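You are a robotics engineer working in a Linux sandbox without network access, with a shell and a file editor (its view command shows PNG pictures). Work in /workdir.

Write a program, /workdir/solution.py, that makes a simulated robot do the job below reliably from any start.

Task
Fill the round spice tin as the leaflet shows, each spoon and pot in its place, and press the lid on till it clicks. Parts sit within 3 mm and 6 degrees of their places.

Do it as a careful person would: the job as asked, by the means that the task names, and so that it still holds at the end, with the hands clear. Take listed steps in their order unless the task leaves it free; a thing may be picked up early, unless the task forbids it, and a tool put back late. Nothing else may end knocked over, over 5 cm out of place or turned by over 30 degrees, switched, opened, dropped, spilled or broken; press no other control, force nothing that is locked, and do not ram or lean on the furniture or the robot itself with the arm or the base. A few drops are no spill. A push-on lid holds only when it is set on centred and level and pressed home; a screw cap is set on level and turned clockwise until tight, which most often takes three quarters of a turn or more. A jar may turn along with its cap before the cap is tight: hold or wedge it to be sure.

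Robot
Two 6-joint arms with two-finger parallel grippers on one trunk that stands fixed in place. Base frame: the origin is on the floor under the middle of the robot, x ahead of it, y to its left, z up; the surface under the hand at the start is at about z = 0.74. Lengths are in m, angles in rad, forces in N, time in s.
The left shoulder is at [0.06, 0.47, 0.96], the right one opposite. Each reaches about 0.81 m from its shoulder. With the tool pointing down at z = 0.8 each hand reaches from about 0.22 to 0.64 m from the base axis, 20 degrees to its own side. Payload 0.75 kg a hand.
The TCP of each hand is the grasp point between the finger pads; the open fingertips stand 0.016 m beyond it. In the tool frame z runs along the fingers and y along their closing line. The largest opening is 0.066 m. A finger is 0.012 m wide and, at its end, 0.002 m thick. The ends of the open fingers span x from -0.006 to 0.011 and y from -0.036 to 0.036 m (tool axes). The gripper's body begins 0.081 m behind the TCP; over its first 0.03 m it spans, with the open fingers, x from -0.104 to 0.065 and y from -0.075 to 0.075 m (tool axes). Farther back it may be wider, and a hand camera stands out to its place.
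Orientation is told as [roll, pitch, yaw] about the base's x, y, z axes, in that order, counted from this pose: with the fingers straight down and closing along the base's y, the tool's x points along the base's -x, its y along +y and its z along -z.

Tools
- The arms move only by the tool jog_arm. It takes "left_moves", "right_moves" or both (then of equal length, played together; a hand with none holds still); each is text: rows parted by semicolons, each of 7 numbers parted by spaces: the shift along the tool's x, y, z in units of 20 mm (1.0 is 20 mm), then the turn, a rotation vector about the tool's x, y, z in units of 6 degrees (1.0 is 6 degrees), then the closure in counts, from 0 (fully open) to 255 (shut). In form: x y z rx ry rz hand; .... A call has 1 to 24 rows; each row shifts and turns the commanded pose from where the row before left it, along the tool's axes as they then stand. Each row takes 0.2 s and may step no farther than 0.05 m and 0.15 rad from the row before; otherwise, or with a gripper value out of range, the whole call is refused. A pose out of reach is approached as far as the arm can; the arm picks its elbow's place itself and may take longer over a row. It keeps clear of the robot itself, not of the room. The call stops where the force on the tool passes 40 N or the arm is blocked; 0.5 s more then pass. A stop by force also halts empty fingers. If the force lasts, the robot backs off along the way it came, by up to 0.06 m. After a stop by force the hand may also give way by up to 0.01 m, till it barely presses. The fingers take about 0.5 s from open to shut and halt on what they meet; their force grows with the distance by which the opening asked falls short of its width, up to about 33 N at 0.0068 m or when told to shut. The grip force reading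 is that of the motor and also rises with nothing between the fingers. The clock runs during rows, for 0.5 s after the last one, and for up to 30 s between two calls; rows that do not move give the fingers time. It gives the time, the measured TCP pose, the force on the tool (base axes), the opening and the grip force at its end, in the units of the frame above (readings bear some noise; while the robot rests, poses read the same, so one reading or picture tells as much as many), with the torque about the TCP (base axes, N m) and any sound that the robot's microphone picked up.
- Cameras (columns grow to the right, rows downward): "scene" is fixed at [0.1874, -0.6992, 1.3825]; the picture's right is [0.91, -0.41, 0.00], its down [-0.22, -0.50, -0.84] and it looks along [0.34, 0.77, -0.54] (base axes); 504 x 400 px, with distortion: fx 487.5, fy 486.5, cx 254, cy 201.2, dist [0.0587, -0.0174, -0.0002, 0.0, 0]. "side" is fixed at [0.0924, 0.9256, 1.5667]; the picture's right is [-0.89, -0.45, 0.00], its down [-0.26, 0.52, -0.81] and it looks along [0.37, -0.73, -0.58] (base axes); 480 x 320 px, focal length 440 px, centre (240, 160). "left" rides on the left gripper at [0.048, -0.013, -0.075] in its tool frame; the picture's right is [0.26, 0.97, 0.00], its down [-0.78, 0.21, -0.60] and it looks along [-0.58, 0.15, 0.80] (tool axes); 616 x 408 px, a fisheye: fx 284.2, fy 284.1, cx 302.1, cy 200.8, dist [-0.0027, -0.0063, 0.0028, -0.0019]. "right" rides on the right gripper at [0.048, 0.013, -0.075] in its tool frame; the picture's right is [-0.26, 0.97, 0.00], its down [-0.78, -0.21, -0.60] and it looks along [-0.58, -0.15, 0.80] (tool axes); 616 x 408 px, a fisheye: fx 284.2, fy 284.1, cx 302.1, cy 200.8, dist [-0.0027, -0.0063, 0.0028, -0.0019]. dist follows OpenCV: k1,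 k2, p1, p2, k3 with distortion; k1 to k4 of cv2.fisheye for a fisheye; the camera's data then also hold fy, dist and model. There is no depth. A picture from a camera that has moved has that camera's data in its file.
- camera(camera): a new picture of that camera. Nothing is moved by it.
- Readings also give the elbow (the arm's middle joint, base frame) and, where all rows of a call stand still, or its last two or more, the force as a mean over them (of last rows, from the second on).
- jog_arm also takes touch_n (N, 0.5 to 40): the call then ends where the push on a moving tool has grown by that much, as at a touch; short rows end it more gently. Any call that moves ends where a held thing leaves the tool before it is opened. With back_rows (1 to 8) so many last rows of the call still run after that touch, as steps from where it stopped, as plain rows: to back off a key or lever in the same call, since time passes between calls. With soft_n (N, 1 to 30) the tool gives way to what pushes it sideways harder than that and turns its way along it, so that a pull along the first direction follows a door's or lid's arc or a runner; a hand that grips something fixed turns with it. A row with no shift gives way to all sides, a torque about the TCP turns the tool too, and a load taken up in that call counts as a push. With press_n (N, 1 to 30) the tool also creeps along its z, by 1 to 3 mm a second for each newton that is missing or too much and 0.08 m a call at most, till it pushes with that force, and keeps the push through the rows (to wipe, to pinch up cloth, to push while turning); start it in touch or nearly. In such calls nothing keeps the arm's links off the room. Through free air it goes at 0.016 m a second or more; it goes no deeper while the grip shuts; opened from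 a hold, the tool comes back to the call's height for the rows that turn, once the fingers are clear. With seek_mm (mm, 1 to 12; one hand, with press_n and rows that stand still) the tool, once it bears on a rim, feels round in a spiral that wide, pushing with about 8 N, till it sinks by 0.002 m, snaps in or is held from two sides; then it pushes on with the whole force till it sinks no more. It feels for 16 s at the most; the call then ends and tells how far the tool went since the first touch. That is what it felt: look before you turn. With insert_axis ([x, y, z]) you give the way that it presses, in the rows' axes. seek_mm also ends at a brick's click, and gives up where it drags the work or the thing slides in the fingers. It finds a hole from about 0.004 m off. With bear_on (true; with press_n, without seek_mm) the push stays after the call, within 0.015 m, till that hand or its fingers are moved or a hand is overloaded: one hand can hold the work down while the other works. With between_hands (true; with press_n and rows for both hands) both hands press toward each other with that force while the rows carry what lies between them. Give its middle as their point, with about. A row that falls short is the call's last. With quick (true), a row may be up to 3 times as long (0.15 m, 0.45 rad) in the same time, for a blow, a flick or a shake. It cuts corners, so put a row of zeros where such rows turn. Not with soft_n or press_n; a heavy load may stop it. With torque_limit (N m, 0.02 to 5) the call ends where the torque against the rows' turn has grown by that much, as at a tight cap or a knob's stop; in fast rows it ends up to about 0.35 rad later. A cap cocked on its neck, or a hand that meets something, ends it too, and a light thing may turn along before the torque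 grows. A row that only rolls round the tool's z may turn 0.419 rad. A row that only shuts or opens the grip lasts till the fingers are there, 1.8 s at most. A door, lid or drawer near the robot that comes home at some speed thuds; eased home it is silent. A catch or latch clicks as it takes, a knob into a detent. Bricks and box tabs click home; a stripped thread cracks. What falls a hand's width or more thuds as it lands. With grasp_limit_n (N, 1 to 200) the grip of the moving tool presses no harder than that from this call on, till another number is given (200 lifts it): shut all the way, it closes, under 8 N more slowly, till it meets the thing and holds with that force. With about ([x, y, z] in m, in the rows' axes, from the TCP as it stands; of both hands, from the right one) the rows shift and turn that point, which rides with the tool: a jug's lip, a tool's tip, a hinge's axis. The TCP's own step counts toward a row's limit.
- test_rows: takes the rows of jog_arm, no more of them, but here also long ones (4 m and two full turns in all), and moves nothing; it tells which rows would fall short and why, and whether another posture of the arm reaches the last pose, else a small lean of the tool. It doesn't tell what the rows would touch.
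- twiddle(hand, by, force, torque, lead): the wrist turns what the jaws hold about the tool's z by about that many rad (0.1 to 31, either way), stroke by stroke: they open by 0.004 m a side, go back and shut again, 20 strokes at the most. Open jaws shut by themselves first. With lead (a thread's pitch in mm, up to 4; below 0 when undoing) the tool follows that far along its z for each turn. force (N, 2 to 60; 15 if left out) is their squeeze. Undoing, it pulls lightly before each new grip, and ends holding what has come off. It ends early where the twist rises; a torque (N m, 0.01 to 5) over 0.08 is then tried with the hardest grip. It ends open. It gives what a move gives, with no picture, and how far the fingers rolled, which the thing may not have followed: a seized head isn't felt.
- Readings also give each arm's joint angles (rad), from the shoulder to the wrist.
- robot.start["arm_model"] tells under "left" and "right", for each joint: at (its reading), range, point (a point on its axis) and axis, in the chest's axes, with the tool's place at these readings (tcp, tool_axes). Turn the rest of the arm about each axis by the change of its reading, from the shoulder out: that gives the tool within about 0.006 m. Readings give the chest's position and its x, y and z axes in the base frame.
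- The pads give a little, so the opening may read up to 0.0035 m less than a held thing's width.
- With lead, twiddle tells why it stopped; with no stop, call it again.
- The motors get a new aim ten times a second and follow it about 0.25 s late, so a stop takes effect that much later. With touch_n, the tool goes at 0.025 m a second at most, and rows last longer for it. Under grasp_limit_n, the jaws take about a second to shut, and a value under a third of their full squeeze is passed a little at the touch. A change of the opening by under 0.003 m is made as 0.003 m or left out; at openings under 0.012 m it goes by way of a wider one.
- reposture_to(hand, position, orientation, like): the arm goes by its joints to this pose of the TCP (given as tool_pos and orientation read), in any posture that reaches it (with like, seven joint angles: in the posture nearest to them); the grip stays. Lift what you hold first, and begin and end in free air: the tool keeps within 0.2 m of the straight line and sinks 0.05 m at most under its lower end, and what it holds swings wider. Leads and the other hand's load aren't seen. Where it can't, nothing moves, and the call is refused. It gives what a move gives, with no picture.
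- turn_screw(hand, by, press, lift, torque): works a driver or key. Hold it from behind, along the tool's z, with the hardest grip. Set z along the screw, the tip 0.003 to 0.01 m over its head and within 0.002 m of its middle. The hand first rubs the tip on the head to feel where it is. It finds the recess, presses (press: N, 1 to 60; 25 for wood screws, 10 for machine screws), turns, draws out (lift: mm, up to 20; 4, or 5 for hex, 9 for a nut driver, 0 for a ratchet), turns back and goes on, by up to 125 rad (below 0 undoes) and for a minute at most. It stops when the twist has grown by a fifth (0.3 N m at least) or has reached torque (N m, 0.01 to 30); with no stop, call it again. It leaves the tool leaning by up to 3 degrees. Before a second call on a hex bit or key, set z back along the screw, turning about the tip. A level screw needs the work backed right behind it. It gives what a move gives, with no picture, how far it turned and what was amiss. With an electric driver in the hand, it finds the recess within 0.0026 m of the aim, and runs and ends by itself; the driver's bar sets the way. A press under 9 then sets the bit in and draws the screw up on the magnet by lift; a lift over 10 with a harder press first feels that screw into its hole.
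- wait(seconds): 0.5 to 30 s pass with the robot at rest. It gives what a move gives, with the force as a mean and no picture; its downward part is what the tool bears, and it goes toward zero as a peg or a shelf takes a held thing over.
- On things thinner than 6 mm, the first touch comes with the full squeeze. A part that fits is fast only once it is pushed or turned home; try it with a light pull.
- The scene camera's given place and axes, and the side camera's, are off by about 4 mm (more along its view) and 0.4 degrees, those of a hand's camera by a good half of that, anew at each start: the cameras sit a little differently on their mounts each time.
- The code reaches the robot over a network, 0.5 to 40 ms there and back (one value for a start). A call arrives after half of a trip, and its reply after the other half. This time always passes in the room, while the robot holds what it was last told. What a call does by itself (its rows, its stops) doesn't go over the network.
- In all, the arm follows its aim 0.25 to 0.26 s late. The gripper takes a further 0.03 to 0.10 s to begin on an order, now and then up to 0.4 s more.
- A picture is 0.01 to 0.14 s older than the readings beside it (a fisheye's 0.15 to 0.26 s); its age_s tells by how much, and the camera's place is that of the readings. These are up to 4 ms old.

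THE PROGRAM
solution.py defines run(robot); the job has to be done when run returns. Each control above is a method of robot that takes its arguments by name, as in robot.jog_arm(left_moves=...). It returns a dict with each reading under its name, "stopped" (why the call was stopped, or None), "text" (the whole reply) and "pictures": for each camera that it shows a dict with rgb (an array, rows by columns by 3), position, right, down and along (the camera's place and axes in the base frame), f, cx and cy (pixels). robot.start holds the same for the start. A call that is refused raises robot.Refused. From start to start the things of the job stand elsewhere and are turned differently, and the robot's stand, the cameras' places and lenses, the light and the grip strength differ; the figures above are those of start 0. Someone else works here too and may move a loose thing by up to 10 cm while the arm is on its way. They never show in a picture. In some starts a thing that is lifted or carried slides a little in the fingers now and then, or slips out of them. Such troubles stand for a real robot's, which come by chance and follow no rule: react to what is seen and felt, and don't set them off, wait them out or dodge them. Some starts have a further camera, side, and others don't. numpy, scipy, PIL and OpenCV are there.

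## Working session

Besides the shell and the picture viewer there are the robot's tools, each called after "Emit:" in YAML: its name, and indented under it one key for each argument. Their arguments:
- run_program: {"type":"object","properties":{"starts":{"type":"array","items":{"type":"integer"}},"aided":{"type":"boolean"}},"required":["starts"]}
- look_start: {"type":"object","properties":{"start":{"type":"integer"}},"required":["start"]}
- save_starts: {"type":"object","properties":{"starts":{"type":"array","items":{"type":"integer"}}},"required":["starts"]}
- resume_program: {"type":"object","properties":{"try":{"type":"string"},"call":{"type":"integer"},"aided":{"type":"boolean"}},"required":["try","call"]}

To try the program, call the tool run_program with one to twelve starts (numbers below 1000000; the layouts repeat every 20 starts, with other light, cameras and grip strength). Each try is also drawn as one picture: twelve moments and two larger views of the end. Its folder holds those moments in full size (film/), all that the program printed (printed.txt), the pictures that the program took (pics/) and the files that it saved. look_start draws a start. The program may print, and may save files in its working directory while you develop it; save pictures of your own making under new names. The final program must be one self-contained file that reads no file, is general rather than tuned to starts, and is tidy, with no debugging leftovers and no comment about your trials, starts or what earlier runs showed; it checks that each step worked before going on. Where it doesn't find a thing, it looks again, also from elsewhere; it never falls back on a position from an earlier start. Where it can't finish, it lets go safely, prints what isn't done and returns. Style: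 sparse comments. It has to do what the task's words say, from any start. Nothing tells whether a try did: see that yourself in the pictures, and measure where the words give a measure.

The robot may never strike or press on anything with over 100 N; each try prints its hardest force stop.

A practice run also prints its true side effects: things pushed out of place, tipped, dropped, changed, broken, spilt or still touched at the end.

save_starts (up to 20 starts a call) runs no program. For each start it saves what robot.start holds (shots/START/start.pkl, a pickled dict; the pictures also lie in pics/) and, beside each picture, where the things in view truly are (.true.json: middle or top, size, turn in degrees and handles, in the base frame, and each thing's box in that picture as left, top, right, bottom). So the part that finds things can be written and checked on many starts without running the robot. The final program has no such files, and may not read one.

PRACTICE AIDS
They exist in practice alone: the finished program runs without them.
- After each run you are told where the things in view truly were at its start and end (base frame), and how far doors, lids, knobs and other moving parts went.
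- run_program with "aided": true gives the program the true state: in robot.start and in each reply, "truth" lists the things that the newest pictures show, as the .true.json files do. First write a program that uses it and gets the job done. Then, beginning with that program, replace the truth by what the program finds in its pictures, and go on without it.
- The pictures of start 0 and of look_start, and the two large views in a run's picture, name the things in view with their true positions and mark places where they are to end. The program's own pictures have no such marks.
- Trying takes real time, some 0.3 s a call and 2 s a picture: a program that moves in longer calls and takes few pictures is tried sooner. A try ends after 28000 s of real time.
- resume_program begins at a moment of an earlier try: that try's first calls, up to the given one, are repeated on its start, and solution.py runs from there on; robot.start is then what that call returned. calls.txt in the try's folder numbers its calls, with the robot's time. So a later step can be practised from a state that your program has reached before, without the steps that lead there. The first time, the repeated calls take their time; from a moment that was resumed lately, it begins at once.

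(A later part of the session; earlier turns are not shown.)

```bash
cd /workdir && ls && wc -l src/* && cat mk.sh && cat src/dev_head.py && cat src/a_geom.py src/b_arm.py
```

```text
D9.pkl
__pycache__
an10.py
an11.py
an12.py
an13.py
an14.py
an2.py
an20.py
an21.py
an22.py
an23.py
an24.py
an25.py
an26.py
an27.py
an28.py
an29.py
an3.py
an30.py
an31.py
an32.py
an33.py
an34.py
an35.py
an36.py
an37.py
an38.py
an39.py
an4.py
an40.py
an41.py
an42.py
an43.py
an44.py
an45.py
an46.py
an47.py
an48.py
an49.py
an5.py
an50.py
an51.py
an52.py
an53.py
an6.py
an7.py
an8.py
an9.py
cal.pkl
cal.py
cal2.pkl
cal2.py
cal3.py
cl.py
ed.py
ex1.py
ex2.py
ex3.py
ex4.py
ex5.py
ex6.py
ex7.py
ex8.py
ex_base.py
fing.py
fit1.pkl
fit1.py
geo.py
geom.py
geom2.py
geom3.py
geom4.py
geom5.py
kin.py
lab.py
lv.py
mk.sh
pics
pv.py
reach.py
runs
shots
show.py
sl.py
slip.py
solution.py
src
src_bak1
src_bak2
src_bak3
start0
tm.py
truth.py
v
   87 src/a_geom.py
  252 src/b_arm.py
  229 src/c_view.py
  114 src/d_things.py
   11 src/dev_head.py
  247 src/e_things.py
  145 src/f_plan.py
  476 src/g_job.py
 1561 total
cat src/dev_head.py src/[a-y]_*.py "$@" > solution.py && python3 -m pyflakes solution.py 2>/dev/null; python3 -m py_compile solution.py
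import pickle as _pickle, time as _time
LOG=[]
def note(tag,**kw): LOG.append(dict(tag=tag,**{k:(dict(v.__dict__,_view=1,soft=None,free=None) if type(v).__name__=="View" else v) for k,v in kw.items()}))
class Spy:
    def __init__(s,r): s.r=r; s.start=r.start; s.Refused=r.Refused; s.n=0; s.t=0; note('start',r=dict(r.start))
    def __getattr__(s,k):
        f=getattr(s.r,k)
        def g(**kw):
            r=f(**kw); s.n+=1; s.t=r.get('time',s.t); note('call',name=k,kw=kw,r=dict(r),n=s.n); return r
        return g
def dump(): _pickle.dump(LOG,open('log.pkl','wb'))
import collections
import copy
import itertools

import cv2
import numpy as np
from scipy.optimize import linear_sum_assignment
from scipy.spatial.distance import cdist

TABLE = 0.74
UP = np.array([0.0, 0.0, 1.0])
DOWNWARD = np.diag([-1.0, 1.0, -1.0])
rad, deg, norm = np.radians, np.degrees, np.linalg.norm


class Trouble(Exception):
    """A step did not work out."""


# ---------------------------------------------------------------- geometry

def rot(v):
    return cv2.Rodrigues(np.array(v, float))[0]


def rotvec(R):
    return cv2.Rodrigues(np.ascontiguousarray(R))[0].ravel()


def unit(v):
    return v / (norm(v, axis=-1, keepdims=True) + 1e-12)


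def wrap(a):
    return (a + np.pi) % (2 * np.pi) - np.pi


def heading(a):
    a = np.asarray(a, float)
    return np.stack([np.cos(a), np.sin(a), np.zeros_like(a)], -1)


def frame(p=(0, 0, 0), R=None):
    T = np.eye(4)
    T[:3, 3] = p
    if R is not None:
        T[:3, :3] = R
    return T


def upright(p, yaw=0.0):
    return frame(p, rot(yaw * UP))


def inv(T):
    return frame(-T[:3, :3].T @ T[:3, 3], T[:3, :3].T)


def apply(T, points):
    return np.asarray(points, float) @ T[:3, :3].T + T[:3, 3]


def shifted(T, d):
    return frame(T[:3, 3] + d, T[:3, :3])


def nudged(T, x):
    """T shifted by x[:3] and turned about its own origin by x[3:], both in world axes."""
    return frame(T[:3, 3] + x[:3], rot(x[3:]) @ T[:3, :3])


def gap(A, B):
    """The nudge that takes A to B."""
    return np.r_[B[:3, 3] - A[:3, 3], rotvec(B[:3, :3] @ A[:3, :3].T)]


def yaw_of(T):
    return np.arctan2(T[1, 0], T[0, 0])


def lean_of(T):
    return np.arccos(np.clip(T[2, 2], -1, 1))


def hand_pose(p, azimuth, tilt=0.0):
    """Fingers closing level, pointing down and tilted outward toward the azimuth."""
    return frame(p, rot(azimuth * UP) @ rot([0, -tilt, 0]) @ DOWNWARD)


# ---------------------------------------------------------------- one arm

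MAX_OPENING, TOE_IN, FINGERTIP = 0.066, rad(6.5), np.array([0.0047, 0, 0.0153])
# A running joint trails its aim by a droop plus or minus its friction, rad; the shoulder's grow with the arm's lever.
DROOP = np.array([0, -22, -5, 0, -1, 0]) * 1e-3
FRICTION = np.array([3, 18, 8, 3, 3.5, 4]) * 1e-3
# Spread of the reading errors: base shift and turn, joint offsets, sag, tool shift and turn.
ERROR_SPREAD = np.r_[[0.008] * 3, [0.012] * 3, [0.04] * 6, [0.01] * 3, [0.002] * 3, [0.005] * 3]


class Arm:
    """Poses are true ones (readings corrected by the error model) unless named 'read'."""

    def __init__(self, robot, name):
        self.robot, self.name = robot, name
        start = robot.start
        model = start["arm_model"][name]
        points = np.array(model["point"])
        upper = points[3] - points[1]
        self.shoulder = points[1] + start["chest position"]
        self.upper, self.fore = norm(upper), norm(points[5] - points[3])
        self.wrist = norm(model["tcp"] - points[5])
        self.bend = np.arctan2(norm(upper[:2]), upper[2]) - model["at"][1]
        self.sign = np.sign(model["axis"][0][2])
        self.limits = np.delete(model["range"], 2, 0).T
        self.errors = np.zeros(len(ERROR_SPREAD))
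        self.trims, self.way = np.zeros((2, 6)), np.ones(6)
        self.closure, self.sounds = 0, ""
        self.take(start)
        self.command = self.read
        self.given_mount = inv(self.read) @ camera_pose(start["pictures"][name])
        self.mount, self.white = self.given_mount, None

    def take(self, reply):
        self.reply = reply
        self.sounds += str(reply.get("heard", ""))
        roll, pitch, yaw = reply[self.name + "_orientation"]
        R = rot([0, 0, yaw]) @ rot([0, pitch, 0]) @ rot([roll, 0, 0]) @ DOWNWARD
        self.read = frame(reply[self.name + "_tool_pos"], R)
        self.q = self.joints_of(self.read)
        self.opening = reply[self.name + "_opening"]

    def links(self, q):
        """Elbow, wrist centre and tool pose of the ideal arm."""
        s = self.sign
        out = heading(s * q[0])
        a, b = q[1] + self.bend, q[1] + q[2]
        elbow = self.shoulder + self.upper * (np.sin(a) * out + np.cos(a) * UP)
        wrist = elbow + self.fore * (np.sin(b) * out + np.cos(b) * UP)
        R = rot([0, 0, s * q[0]]) @ rot([0, b, 0]) @ rot([0, 0, s * q[3]]) @ rot([0, q[4], 0]) @ rot([0, 0, s * q[5]])
        return elbow, wrist, frame(wrist + self.wrist * R[:, 2], R)

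    def joints_of(self, T):
        """Elbow-up joints of the ideal arm; past full stretch the elbow angle runs on below its range."""
        s = self.sign
        d = T[:3, 3] - self.wrist * T[:3, 2] - self.shoulder
        azimuth, reach = np.arctan2(d[1], d[0]), norm(d)
        c = (reach ** 2 - self.upper ** 2 - self.fore ** 2) / (2 * self.upper * self.fore)
        flex = np.arccos(np.clip(c, -1, 1))
        q1 = np.arctan2(norm(d[:2]), d[2]) - self.bend
        q1 -= np.arctan2(self.fore * np.sin(flex), self.upper + self.fore * np.cos(flex))
        M = (rot([0, 0, azimuth]) @ rot([0, q1 + flex + self.bend, 0])).T @ T[:3, :3]
        return np.array([s * azimuth, q1, flex + self.bend - 10 * max(c - 1, 0), s * np.arctan2(M[1, 2], M[0, 2]),
                         np.arccos(np.clip(M[2, 2], -1, 1)), s * np.arctan2(M[2, 1], -M[2, 0])])

    def joint_errors(self, q, e):
        a, b = np.sin(q[1] + self.bend), np.sin(q[1] + q[2])
        c = np.sin(q[1] + q[2] + q[4])
        return e[6:12] + np.array([0, e[12] * (a + b - 1.5), e[13] * (b - 1), 0, e[14] * c, 0])

    @staticmethod
    def end_errors(e):
        return nudged(np.eye(4), e[:6]), nudged(np.eye(4), e[15:])

    def pose_at(self, q, errors=None):
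        e = self.errors if errors is None else errors
        base, tool = self.end_errors(e)
        pivot = frame(self.shoulder)
        return pivot @ base @ inv(pivot) @ self.links(q + self.joint_errors(q, e))[2] @ tool

    def joints_for(self, T):
        base, tool = self.end_errors(self.errors)
        pivot = frame(self.shoulder)
        q = self.joints_of(pivot @ inv(base) @ inv(pivot) @ T @ inv(tool))
        return q - self.joint_errors(q - self.joint_errors(q, self.errors), self.errors)

    @property
    def pose(self):
        return self.pose_at(self.q)

    def slack(self, T):
        """How far (rad) the tightest joint stays from its end, from full stretch and from a straight wrist."""
        q = self.joints_for(T)
        room = np.minimum(q - self.limits[0], self.limits[1] - q)
        return min(room[1] - 0.012, (q[2] - self.bend - 0.36) / 4, (q[4] - 0.12) / 2, 2.2 - abs(q[3]), room[[0, 2, 4, 5]].min() - 0.1)

    def send(self, aims, **options):
        """Plays the joint aims, a row each."""
        rows = []
        for q in aims:
            q = np.clip(q, self.limits[0] + 0.003, self.limits[1] - 0.003)
            q[2] = max(q[2], self.bend + 0.05)
            step = gap(self.command, self.links(q)[2])
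            parts = int(max(norm(step[:3]) / 0.048, norm(step[3:]) / 0.145)) + 1
            for _ in range(parts):
                back = self.command[:3, :3].T
                values = np.r_[back @ step[:3] / 0.02, back @ step[3:] / rad(6)] / parts
                rows.append(" ".join("%.5f" % v for v in values) + " %d" % self.closure)
                self.command = nudged(self.command, step / parts)
        for i in range(0, len(rows), 24):
            self.take(self.robot.jog_arm(**{self.name + "_moves": ";".join(rows[i:i + 24])}, **options))
            if self.reply["stopped"] or "out of reach" in self.reply["text"]:
                self.command = self.read
                raise Trouble("the %s arm was stopped: %s" % (self.name, self.reply["stopped"] or "out of reach"))

    def lead(self, q):
        lever = np.sin(q[1] + self.bend) + np.sin(q[1] + q[2]) + 0.4 * np.sin(q[1] + q[2] + q[4])
        return (DROOP + self.way * FRICTION) * [1, 0.2 + 0.55 * lever, 1, 1, 1, 1] + np.where(self.way > 0, *self.trims)

    def run_joints(self, path, learn=True, **options):
        """Follows the path, leading each joint by its friction; joints that need not move keep their aim."""
        aim, before, aims = self.joints_of(self.command), self.q, []
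        moved = np.zeros(6, bool)
        for after in path:
            moving = np.abs(after - before) > 3e-4
            self.way = np.where(moving, np.sign(after - before), self.way)
            if not aims and len(path) > 2:
                aims.append(np.where(moving, before + self.lead(before), aim))
            aim, before = np.where(moving, after + self.lead(after), aim), np.where(moving, after, before)
            aims.append(aim)
            moved |= moving
        self.send(aims + [aim], **options)
        if learn:
            lesson = 0.5 * moved * np.clip(path[-1] - self.q, -0.012, 0.012)
            self.trims = np.clip(self.trims + lesson * [self.way > 0, self.way < 0], -0.012, 0.012)

    def move(self, *poses, speed=0.15, learn=True):
        """Straight lines through the poses."""
        path, here = [], self.pose
        for T in poses:
            if self.slack(T) < -0.03:
                raise Trouble("a pose is out of the %s arm's reach" % self.name)
            step = gap(here, T)
            turn = np.abs(self.joints_for(T) - self.joints_for(here)).max()
            n = int(max(norm(step[:3]) / (0.2 * speed), norm(step[3:]) / (0.8 * speed), turn / 0.12)) + 1
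            path += [self.joints_for(nudged(here, step * s)) for s in easing(n + (n > 2))]
            here = T
        self.run_joints(np.array(path), learn)

    def swing(self, *poses):
        """By the joints through the poses, for the way through free air; the shoulder makes up for any sag on the way."""
        corners = np.array([self.q] + [self.joints_for(T) for T in poses])
        rows = np.cumsum(np.r_[0, (np.abs(np.diff(corners, axis=0)) / [0.05, 0.035, 0.07, 0.12, 0.12, 0.12]).max(1) + 0.5])
        steps = rows[-1] * easing(int(rows[-1]) + 2)
        path = np.array([np.interp(steps, rows, joint) for joint in corners.T]).T
        for q, height in zip(path, np.interp(steps, rows, [self.pose_at(q)[2, 3] for q in corners])):
            p = self.pose_at(q)[:3, 3]
            q[1] -= max(height - p[2], 0) / norm(p[:2] - self.shoulder[:2])
        self.run_joints(path)

    def slopes(self, q, at):
        """How a frame that rides with the tool moves with each joint."""
        here = self.pose_at(q) @ at
        return np.array([gap(here, self.pose_at(q + d) @ at) for d in np.eye(6) * 1e-4]).T * 1e4

    def settle(self, T, point, within, height, turn):
        """Brings a point that rides with the tool to where it lies at pose T, with as few joints as will do."""
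        at = frame(point)
        for ease in 1.13 ** np.arange(-2, 10).clip(0):
            scale = ease * np.array([within, within, height, turn, turn, turn])
            miss = gap(self.pose @ at, T @ at) / scale
            if max(norm(miss[:2]), abs(miss[2]), norm(miss[3:])) < 1:
                return
            J = self.slopes(self.q, at) / scale[:, None]
            for free in ([3], [4], [3, 4], [3, 4, 5], [0, 3, 4, 5], [1, 3, 4, 5], [2, 3, 4, 5], [0, 2, 3, 4, 5], list(range(6))):
                step = np.zeros(6)
                step[free] = np.linalg.lstsq(J[:, free], miss, rcond=None)[0]
                left = J @ step - miss
                if max(norm(left[:2]) / 0.6, abs(left[2]) / 0.85, norm(left[3:]) / 0.85) < 1:
                    break
            self.run_joints([self.q + step])
        raise Trouble("the %s arm did not come to its place" % self.name)

    def slide(self, rise, point, speed=0.04, learn=True):
        """Takes the point straight up or down. Base and elbow stay stuck in their friction, which keeps the line true."""
        at, free, scale = frame(point), [1, 3, 4, 5], np.array([1, 1, 1, 60, 60, 60])
        path, start = [self.q], self.pose @ at
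        for share in easing(int(abs(rise) / (0.2 * speed)) + 3):
            q = path[-1].copy()
            miss = gap(self.pose_at(q) @ at, shifted(start, share * rise * UP)) / scale
            q[free] += np.linalg.lstsq(self.slopes(q, at)[:, free] / scale[:, None], miss, rcond=None)[0]
            path.append(q)
        self.run_joints(np.array(path[1:]), learn)

    def grip(self, opening, rows=2, **options):
        self.closure = closure_for(opening)
        self.send([self.joints_of(self.command)] * rows, **options)
        return self.opening

    def press(self, until, most=34):
        """Pushes straight down, step by step, till that holds or the force is reached."""
        for _ in range(25):
            if until() or self.reply[self.name + "_force"][2] > most:
                break
            self.send([self.joints_of(shifted(self.command, -0.003 * UP))] * 2)

    def anchor(self, T):
        """A move through free air that also tells where the commanded pose stands."""
        R = T[:3, :3] @ DOWNWARD
        angles = [np.arctan2(R[2, 1], R[2, 2]), -np.arcsin(R[2, 0]), np.arctan2(R[1, 0], R[0, 0])]
        like = np.insert(self.joints_of(T), 2, 0)
        self.take(self.robot.reposture_to(hand=self.name, position=T[:3, 3].tolist(),
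                                          orientation=[float(a) for a in angles], like=like.tolist()))
        self.command = T

    def raised(self, T, z):
        """T lifted to this height at least, and drawn in so that the arm stretches no further."""
        elbow = min(self.joints_for(T)[2], self.bend + 0.7) - 0.001
        T, inward = shifted(T, max(z - T[2, 3], 0) * UP), -heading(self.bearing(T[:3, 3]))
        ways = (shifted(T, d * inward) for d in np.arange(0, 0.1, 0.002))
        return next((U for U in ways if self.slack(U) > 0 and self.joints_for(U)[2] > elbow), T)

    def viewpoint(self, point, azimuth, tilt, distance, bearing=rad(18)):
        """The pose that shows the point at this distance, the bearing ahead of the fingers' line."""
        T = hand_pose(np.zeros(3), azimuth, tilt)
        sight = self.mount[:3, 3] * [1, 0, 1] + distance * np.array([-np.sin(bearing), 0, np.cos(bearing)])
        return shifted(T, point - apply(T, sight))

    def bearing(self, point):
        return np.arctan2(point[1] - self.shoulder[1], point[0] - self.shoulder[0])

    def look(self):
        self.take(self.robot.wait(seconds=0.5))
        picture = self.robot.camera(camera=self.name)["pictures"][self.name]
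        q = self.joints_of(camera_pose(picture) @ inv(self.given_mount))
        return View(picture, self.pose_at(q), self.mount, self.opening, q, self.white)


def closure_for(opening):
    return int(round(255 * np.clip(1 - opening / MAX_OPENING, 0, 1)))


def easing(n):
    s = np.arange(1, n + 1) / n
    return 0.5 * s + 0.5 * np.sin(s * np.pi / 2)


def camera_pose(picture):
    u, _, v = np.linalg.svd(np.array([picture["right"], picture["down"], picture["along"]], float).T)
    return frame(picture["position"], u @ v)
```

```bash
cd /workdir && cat src/c_view.py src/d_things.py
```

```text
# ---------------------------------------------------------------- pictures

# A finger's outline as the camera sees it, from its inner face: outer edge, the two tip corners, inner edge.
FINGER_OUTLINE = np.array([[12.8, 11.4, -4.7], [9.7, 0.25, 15.3], [-0.4, 0.05, 15.3], [-9.3, 2.5, -9.7]]) * 1e-3
FINGER_ROOT = np.array([[22, 3, -30], [22, 27, -22], [-30, 6, -68], [22, 40, -68], [22, 3, -68]]) * 1e-3


class View:
    """A fisheye picture of a hand camera with the true pose that it was taken from."""

    def __init__(self, picture, tool, mount, opening, q, white):
        self.rgb = picture["rgb"]
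        self.soft = cv2.GaussianBlur(self.rgb.astype(np.float32), (0, 0), 0.7)
        self.focal = np.array([picture["f"], picture["fy"]])
        self.centre = np.array([picture["cx"], picture["cy"]])
        self.dist = np.r_[np.array(picture["dist"])[::-1], 1.0]
        self.tool, self.mount, self.opening, self.q = tool, mount, opening, q
        self.screens, self.white = [], white
        self.free = np.zeros(self.rgb.shape[:2], np.uint8)
        self.free[4:-4, 4:-4] = 1
        self.free &= cv2.circle(np.zeros_like(self.free), tuple(int(c) for c in self.centre), 300, 1, -1)
        self.free = np.dstack([self.free] + [self.beside_finger(side) for side in (1, -1)])

    def beside_finger(self, side):
        corners = (np.vstack([FINGER_OUTLINE, FINGER_ROOT]) + [0, self.opening / 2, 0]) * [1, side, 1]
        cloud = np.linspace(corners[:, None], corners[None], 6).reshape(-1, 3)
        hull = cv2.convexHull(self.project(apply(self.tool, cloud)).round().astype(np.int32))
        return cv2.polylines(cv2.fillConvexPoly(np.ones(self.rgb.shape[:2], np.uint8), hull, 0), [hull], True, 0, 7)

    @property
    def pose(self):
        return self.tool @ self.mount

    @property
    def eye(self):
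        return self.pose[:3, 3]

    def project(self, points):
        c = apply(inv(self.pose), points)
        r = np.hypot(c[..., 0], c[..., 1]) + 1e-12
        angle = np.minimum(np.arctan2(r, c[..., 2]), 1.4)
        return self.centre + self.focal * c[..., :2] * (angle * np.polyval(self.dist, angle ** 2) / r)[..., None]

    def rays(self, pixels):
        xy = (np.asarray(pixels, float) - self.centre) / self.focal
        r = angle = norm(xy, axis=-1, keepdims=True)
        for _ in range(4):
            angle = r / np.polyval(self.dist, angle ** 2)
        return np.concatenate([unit(xy) * np.sin(angle), np.cos(angle)], -1) @ self.pose[:3, :3].T

    def on_plane(self, pixels, z):
        d = self.rays(pixels)
        return self.eye + d * ((z - self.eye[2]) / d[..., 2:])

    def sample(self, pixels, image=None, how=cv2.INTER_LINEAR):
        image = self.soft if image is None else image
        flat = pixels.reshape(-1, pixels.shape[-2], 2).astype(np.float32)
        return cv2.remap(image, flat, None, how).reshape(pixels.shape[:-1] + image.shape[2:])

    def sees(self, points):
        """Which points are in the picture and not behind a finger or a screen (an upright cylinder)."""
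        free = self.sample(self.project(points), self.free, cv2.INTER_NEAREST) > 0
        across, seen = (points - self.tool[:3, 3]) @ self.tool[:3, 1], free[..., 0]
        for layer, side in ((1, 1), (2, -1)):
            seen = seen & (free[..., layer] | (np.maximum(side * across, side * self.mount[1, 3]) < self.opening / 2 + 0.002))
        d = self.eye - points
        for foot, radius, height in self.screens:
            share = ((foot[:2] - points[..., :2]) * d[..., :2]).sum(-1) / ((d[..., :2] ** 2).sum(-1) + 1e-12)
            low, high = ((foot[2] + z - points[..., 2]) / np.maximum(d[..., 2], 1e-6) for z in (0, height))
            nearest = points + d * np.clip(share, low.clip(0, 1), high.clip(0, 1))[..., None]
            seen &= (high < 0.03) | (norm(nearest[..., :2] - foot[:2], axis=-1) > radius)
        return seen

    def plan(self, T, half, step):
        """The picture laid onto the xy plane of frame T: colours and the mask of what is seen."""
        points = grid(T, half, step)
        return self.sample(self.project(points)), self.sees(points)

    def trace(self, points, along, response, reach):
        """Seeks each model point's edge across its line: the normals, offsets (px) and strengths."""
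        at = self.project(points)
        tangent = unit(self.project(points + 1e-4 * along) - at)
        normal = np.c_[-tangent[:, 1], tangent[:, 0]]
        steps = np.arange(-2 * int(reach + 2), 2 * int(reach + 2) + 1) / 2
        score = response(self.sample(at[:, None] + steps[:, None] * normal[:, None]))
        steps = steps[4:-4]
        best = (score * (1 - 0.3 * (steps / reach) ** 2)).argmax(1).clip(1, len(steps) - 2)
        a, b, c = (score[np.arange(len(at)), best + i] for i in (-1, 0, 1))
        offset = steps[best] + 0.25 * np.clip((c - a) / np.maximum(2 * b - a - c, 1e-6), -1, 1)
        return normal, offset, b * (b >= np.maximum(a, c))


def grid(T, half, step):
    s = step * np.arange(-round(half / step), round(half / step) + 1)
    return apply(T, np.stack(np.meshgrid(s, s, [0.0], indexing="ij"), -1)[:, :, 0])


# Responses to colour profiles across an edge, sampled each half pixel; over 1 counts as an edge.
def shade(rgb):
    return np.log(rgb.mean(-1) + 12)


def brass(rgb):
    return (rgb[..., :2].min(-1) - rgb[..., 2]) / (rgb[..., :2].mean(-1) + 15)


def rise(p):
    return p[:, 6:-2] - p[:, 2:-6]


def brighter(profile):
    return rise(shade(profile)) / 0.15


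def ridge(profile):
    p = shade(profile)
    return (p[:, 4:-4] - (p[:, 8:] + p[:, :-8]) / 2) / 0.035


def any_edge(profile):
    return norm(rise(np.log(profile + 12)), axis=-1) / 0.11


def leaves_brass(profile):
    tint = brass(profile)
    fades = np.clip((tint[:, :-8] - tint[:, 8:] - 0.04) / 0.06, 0, 1)
    return fades * norm(rise(profile), axis=-1) / (profile.mean((1, 2))[:, None] + 12) / 0.1


def dark_line(profile):
    return -ridge(profile)


def segment(a, b, n):
    a, b = np.array(a, float), np.array(b, float)
    return a + (b - a) * (np.arange(n)[:, None] + 0.5) / n, np.tile(unit(b - a), (n, 1))


def circle(centre, radius, n=48):
    """Points and tangents; seen from above, profiles cross it outward."""
    a = np.arange(n) * 2 * np.pi / n
    return centre + np.reshape(radius, (-1, 1)) * heading(a), heading(a + np.pi / 2)


def arc(eye, radius, z, near, n=48):
    """The part of a circle about z that lies on the eye's side of the cylinder, or the other part."""
    points, along = circle(z * UP, radius, n)
    keep = (points[:, :2] @ eye[:2] > radius ** 2) == near
    return points[keep], along[keep]


def flanks(eye, radius, z):
    """The two side edges of a body that is round about z."""
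    radius, z = (np.tile(v, 2) for v in np.broadcast_arrays(radius, z))
    side = np.repeat([1, -1], len(z) // 2)
    angle = np.arctan2(eye[1], eye[0]) + side * np.arccos(np.clip(radius / norm(eye[:2]), 0, 1))
    return radius[:, None] * heading(angle) + z[:, None] * UP, side[:, None] * UP


def shell(eye, centre, axes, n=40):
    """The outline of the +y half of an ellipsoid."""
    e = (eye - centre) / axes
    u = unit(np.cross(UP, e))
    v = np.cross(unit(e), u)
    a = np.arange(n)[:, None] * 2 * np.pi / n
    back = e / (e @ e) + np.sqrt(max(1 - 1 / (e @ e), 0)) * (u * np.cos(a) + v * np.sin(a))
    rim = np.c_[np.cos(a), 0 * a, np.sign(-e[1]) * np.sin(a)]
    keep = np.r_[back[:, 1] > 0, (rim @ e > 1) == (e[1] > 0)]
    along = np.vstack([v * np.cos(a) - u * np.sin(a), np.roll(rim, -1, 0) - np.roll(rim, 1, 0)])
    return centre + axes * np.vstack([back, rim])[keep], unit(axes * along[keep])


class Fit:
    """Pulls a thing's outline onto the edges in the views.

    outline(eye) gives (points, tangents, response) lists in the thing's own frame. spread tells how far the pose
    may shift along the axes and turn about them at the pivot. share is the part of the visible outline that was met.
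    """

    def __init__(self, views, outline, pose, spread, reaches=(8, 5, 3, 2), pivot=(0, 0, 0), axes=np.eye(3), masked=True):
        self.pose, self.pivot, self.masked = pose, frame(pivot), masked
        both = np.kron(np.eye(2), axes)
        prior = both @ np.diag(1 / np.square(spread)) @ both.T
        for reach in reaches:
            rows = np.vstack([self.measure(view, *part, reach)
                              for view in views for part in outline(apply(inv(self.pose), view.eye))])
            J, offset, strong = rows[:, :6], rows[:, 6], rows[:, 7] > 1
            step, so_far = np.zeros(6), gap(pose @ self.pivot, self.pose @ self.pivot)
            for scale in np.geomspace(reach, max(reach / 4, 0.6), 6):
                w = strong / (1 + ((offset - J @ step) / scale) ** 2) ** 2
                self.weight = J.T @ (w[:, None] * J)
                step = np.linalg.solve(self.weight + prior, J.T @ (w * offset) - prior @ so_far)
            self.pose = nudged(self.pose @ self.pivot, step) @ inv(self.pivot)
            self.count = int((strong & (np.abs(offset - J @ step) < 0.9)).sum())
            self.seen, self.share = len(rows), self.count / max(len(rows), 1)
            self.merit = ((strong * np.exp(-2 * (offset - J @ step) ** 2)).sum() - 0.3 * so_far @ prior @ so_far) / max(len(rows), 1)

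    def measure(self, view, points, along, response, reach):
        points, along = apply(self.pose, points), along @ self.pose[:3, :3].T
        if self.masked and len(points):
            seen = view.sees(points)
            points, along = points[seen], along[seen]
        if not len(points):
            return np.zeros((0, 8))
        normal, offset, strength = view.trace(points, along, response, reach)
        slope = ((view.project(points[:, None] + 1e-5 * np.eye(3)) - view.project(points)[:, None]) * normal[:, None]).sum(-1) * 1e5
        return np.c_[slope, np.cross(points - (self.pose @ self.pivot)[:3, 3], slope), offset, strength]


def roundness(rgb, seen, radius, width=1.0):
    """For each spot of a plan, how well the edges around it follow a circle of this radius (px): 1 at most."""
    colour = cv2.GaussianBlur(np.log(rgb + 12), (0, 0), 0.6)
    slope = np.gradient(colour, axis=0) + 1j * np.gradient(colour, axis=1)
    field = (slope ** 2).mean(-1) / ((np.abs(slope) ** 2).mean(-1) + 0.015 ** 2) * seen
    s = np.arange(-int(radius + 2 * width), int(radius + 2 * width) + 1)
    spot = s[:, None] + 1j * s
    band = np.exp(-0.5 * ((np.abs(spot) - radius) / width) ** 2)
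    mask = band / band.sum() * np.exp(2j * np.angle(spot))
    total = lambda image, kernel: cv2.filter2D(image.astype(np.float32), -1, kernel, borderType=cv2.BORDER_CONSTANT)
    return (total(field.real, mask.real) + total(field.imag, mask.imag)) / np.maximum(total(seen, band / band.sum()), 0.7)


def peaks(score, apart, count):
    """Indices of the highest maxima of a map."""
    top = score >= cv2.dilate(score, np.ones((2 * apart + 1,) * 2, np.uint8))
    spots = np.argwhere(top & (score > 0))
    return [tuple(s) for s in spots[np.argsort(-score[tuple(spots.T)])][:count]]


# ---------------------------------------------------------------- the tin (frame on the table under its middle)

TIN_RADIUS, TIN_HEIGHT, FLOOR = 0.1, 0.041, 0.003
RING_PITCH, RING_RADIUS, RING_HEIGHT = 0.0646, 0.0276, 0.0146
RINGS = np.vstack([np.zeros(3), RING_PITCH * heading(rad(60) * np.arange(6))])
CAP_RADIUS, WINDOW_RADIUS, CAP_HEIGHT, KNOB_HEIGHT = 0.0253, 0.022, 0.0538, 0.064
SOCKETS, SOCKET_HEIGHT = 0.0783 * heading(rad([-90, -30])), 0.022


def over_wall(points, eye):
    """Which points in the tin are seen over its wall."""
    crossing = points + (eye - points) * ((TIN_HEIGHT - points[:, 2:]) / (eye[2] - points[:, 2:]))
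    return norm(crossing[:, :2], axis=1) < TIN_RADIUS - 0.003


def tin_outline(eye):
    points, along = (np.vstack(part) for part in zip(*(circle(ring + RING_HEIGHT * UP, RING_RADIUS, 36) for ring in RINGS)))
    seen = over_wall(points, eye)
    rim = circle(TIN_HEIGHT * UP, TIN_RADIUS, 120)[0]
    near = rim[:, :2] @ eye[:2] > TIN_RADIUS ** 2
    return [(points[seen], along[seen], ridge), (*circle(TIN_HEIGHT * UP, TIN_RADIUS - 0.0015 * near, 120), any_edge)]


def socket_outline(eye):
    edges = []
    for socket in SOCKETS:
        for (points, along), response in ((arc(eye - socket, 0.0076, 0.021, False, 32), leaves_brass), (circle(0.0205 * UP, 0.0044, 16), brighter)):
            seen = over_wall(points + socket, eye)
            edges.append((points[seen] + socket, along[seen], response))
    return edges


def socket_tints(view, tin):
    """How much brass shows in each of the six gaps between the rings, from the first socket's on."""
    patch = np.vstack([circle(np.zeros(3), r, 12)[0] for r in (0.003, 0.006)])
    tints = np.full(6, np.nan)
    for k in range(6):
        points = apply(upright(np.zeros(3), rad(60) * k), SOCKETS[0] + SOCKET_HEIGHT * UP + patch)
        if over_wall(points, apply(inv(tin), view.eye)).all() and view.sees(apply(tin, points)).all():
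            tints[k] = brass(view.sample(view.project(apply(tin, points)))).mean()
    return tints


def floor_colour(view, tin):
    points = apply(tin, np.vstack([circle(ring + FLOOR * UP, 0.015, 12)[0] for ring in RINGS]))
    return np.median(view.sample(view.project(points))[view.sees(points)], 0)


def sixth_turn(T, k):
    return T @ upright(np.zeros(3), rad(60) * k)


def turned_like(T, other):
    return sixth_turn(T, round(wrap(yaw_of(other) - yaw_of(T)) / rad(60)))


def tin_spots(view, middle, half, yaw=0.0, filled=()):
    """Likely poses of the tin within a twelfth of a turn of this yaw; the filled rings show as pots' caps."""
    step, level = 0.0015, frame(np.r_[middle[:2], TABLE])
    rings, caps = (roundness(*view.plan(shifted(level, z * UP), half, step), radius / step, 1.5)
                   for z, radius in ((RING_HEIGHT, RING_RADIUS), (FLOOR + CAP_HEIGHT, CAP_RADIUS)))
    yaws = yaw + rad(np.arange(-30, 30, 3))
    scores = [sum(np.roll(caps if k in filled else rings, (-ring[:2] / step).round().astype(int), (0, 1))
                  for k, ring in enumerate(apply(upright(np.zeros(3), yaw), RINGS))) for yaw in yaws]
    best, turn, points = np.max(scores, 0), yaws[np.argmax(scores, 0)], grid(level, half, step)
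    return [upright(points[s], turn[s]) for s in peaks(best, 10, 4)]


def find_tin(view, middle, half=0.3):
    """The empty tin, as it lies from this view."""
    fits = [Fit([view], tin_outline, T, [0.02] * 3 + [0.1] * 3, (8, 6, 4, 3, 2, 2)) for T in tin_spots(view, middle, half)]
    return max((f for f in fits if f.share > 0.55 and f.count > 130), key=lambda f: f.share, default=None)


# ---------------------------------------------------------------- calibration

def fit_mount(views):
    """The camera's place on the hand, from the open fingers, which stay dark while the background changes."""
    view = copy.copy(views[0])
    view.tool, view.soft = np.eye(4), np.max([v.soft for v in views], 0)
    outline = []
    for side in (1, -1):
        corners = (FINGER_OUTLINE + [0, view.opening / 2, 0]) * [1, side, 1]
        for a, b in zip(corners, corners[1:]):
            points, along = segment(a + 0.12 * (b - a), b + 0.12 * (a - b), 12)
            outline.append((points, side * along, brighter))
    fit = Fit([view], lambda eye: outline, np.eye(4), [0.003] * 3 + [0.004] * 3, (20, 14, 8, 4, 2), masked=False)
    if fit.share < 0.6:
        raise Trouble("the fingers were not seen")
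    return inv(fit.pose) @ view.mount


def fit_errors(arms, sights, tin):
    """The arms' reading errors and the tin's pose from sights: (arm, view, the tin's fit)."""
    n = len(ERROR_SPREAD)
    noise = np.array([np.hypot([0.0005] * 3 + [0.002] * 3, np.diag(np.linalg.inv(fit.weight)) ** 0.5) for _, _, fit in sights])

    def misses(x):
        goal = nudged(tin, np.r_[x[-3:-1], 0, 0, 0, x[-1]])
        errors = {arm: x[n * i:n * i + n] for i, arm in enumerate(arms)}
        return np.array([gap(goal, arm.pose_at(view.q, errors[arm]) @ inv(view.tool) @ fit.pose) for arm, view, fit in sights]) / noise

    spread = np.r_[np.tile(ERROR_SPREAD, len(arms)), 0.1, 0.1, 0.5]
    x = np.r_[np.concatenate([arm.errors for arm in arms]), 0, 0, 0]
    J = np.array([(misses(x + d) - misses(x)).ravel() for d in np.diag(spread) * 1e-3]).T * 1e3
    for scale in (100, 10, 3, 2, 2):
        r = misses(x).ravel()
        w = 1 / (1 + (r / scale) ** 2)
        x = x - spread * np.linalg.solve(J.T @ (w[:, None] * J) + np.eye(len(x)), J.T @ (w * r) + x / spread)
    for i, arm in enumerate(arms):
        arm.errors = x[n * i:n * i + n]
    return nudged(tin, np.r_[x[-3:-1], 0, 0, 0, x[-1]]), misses(x)
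```

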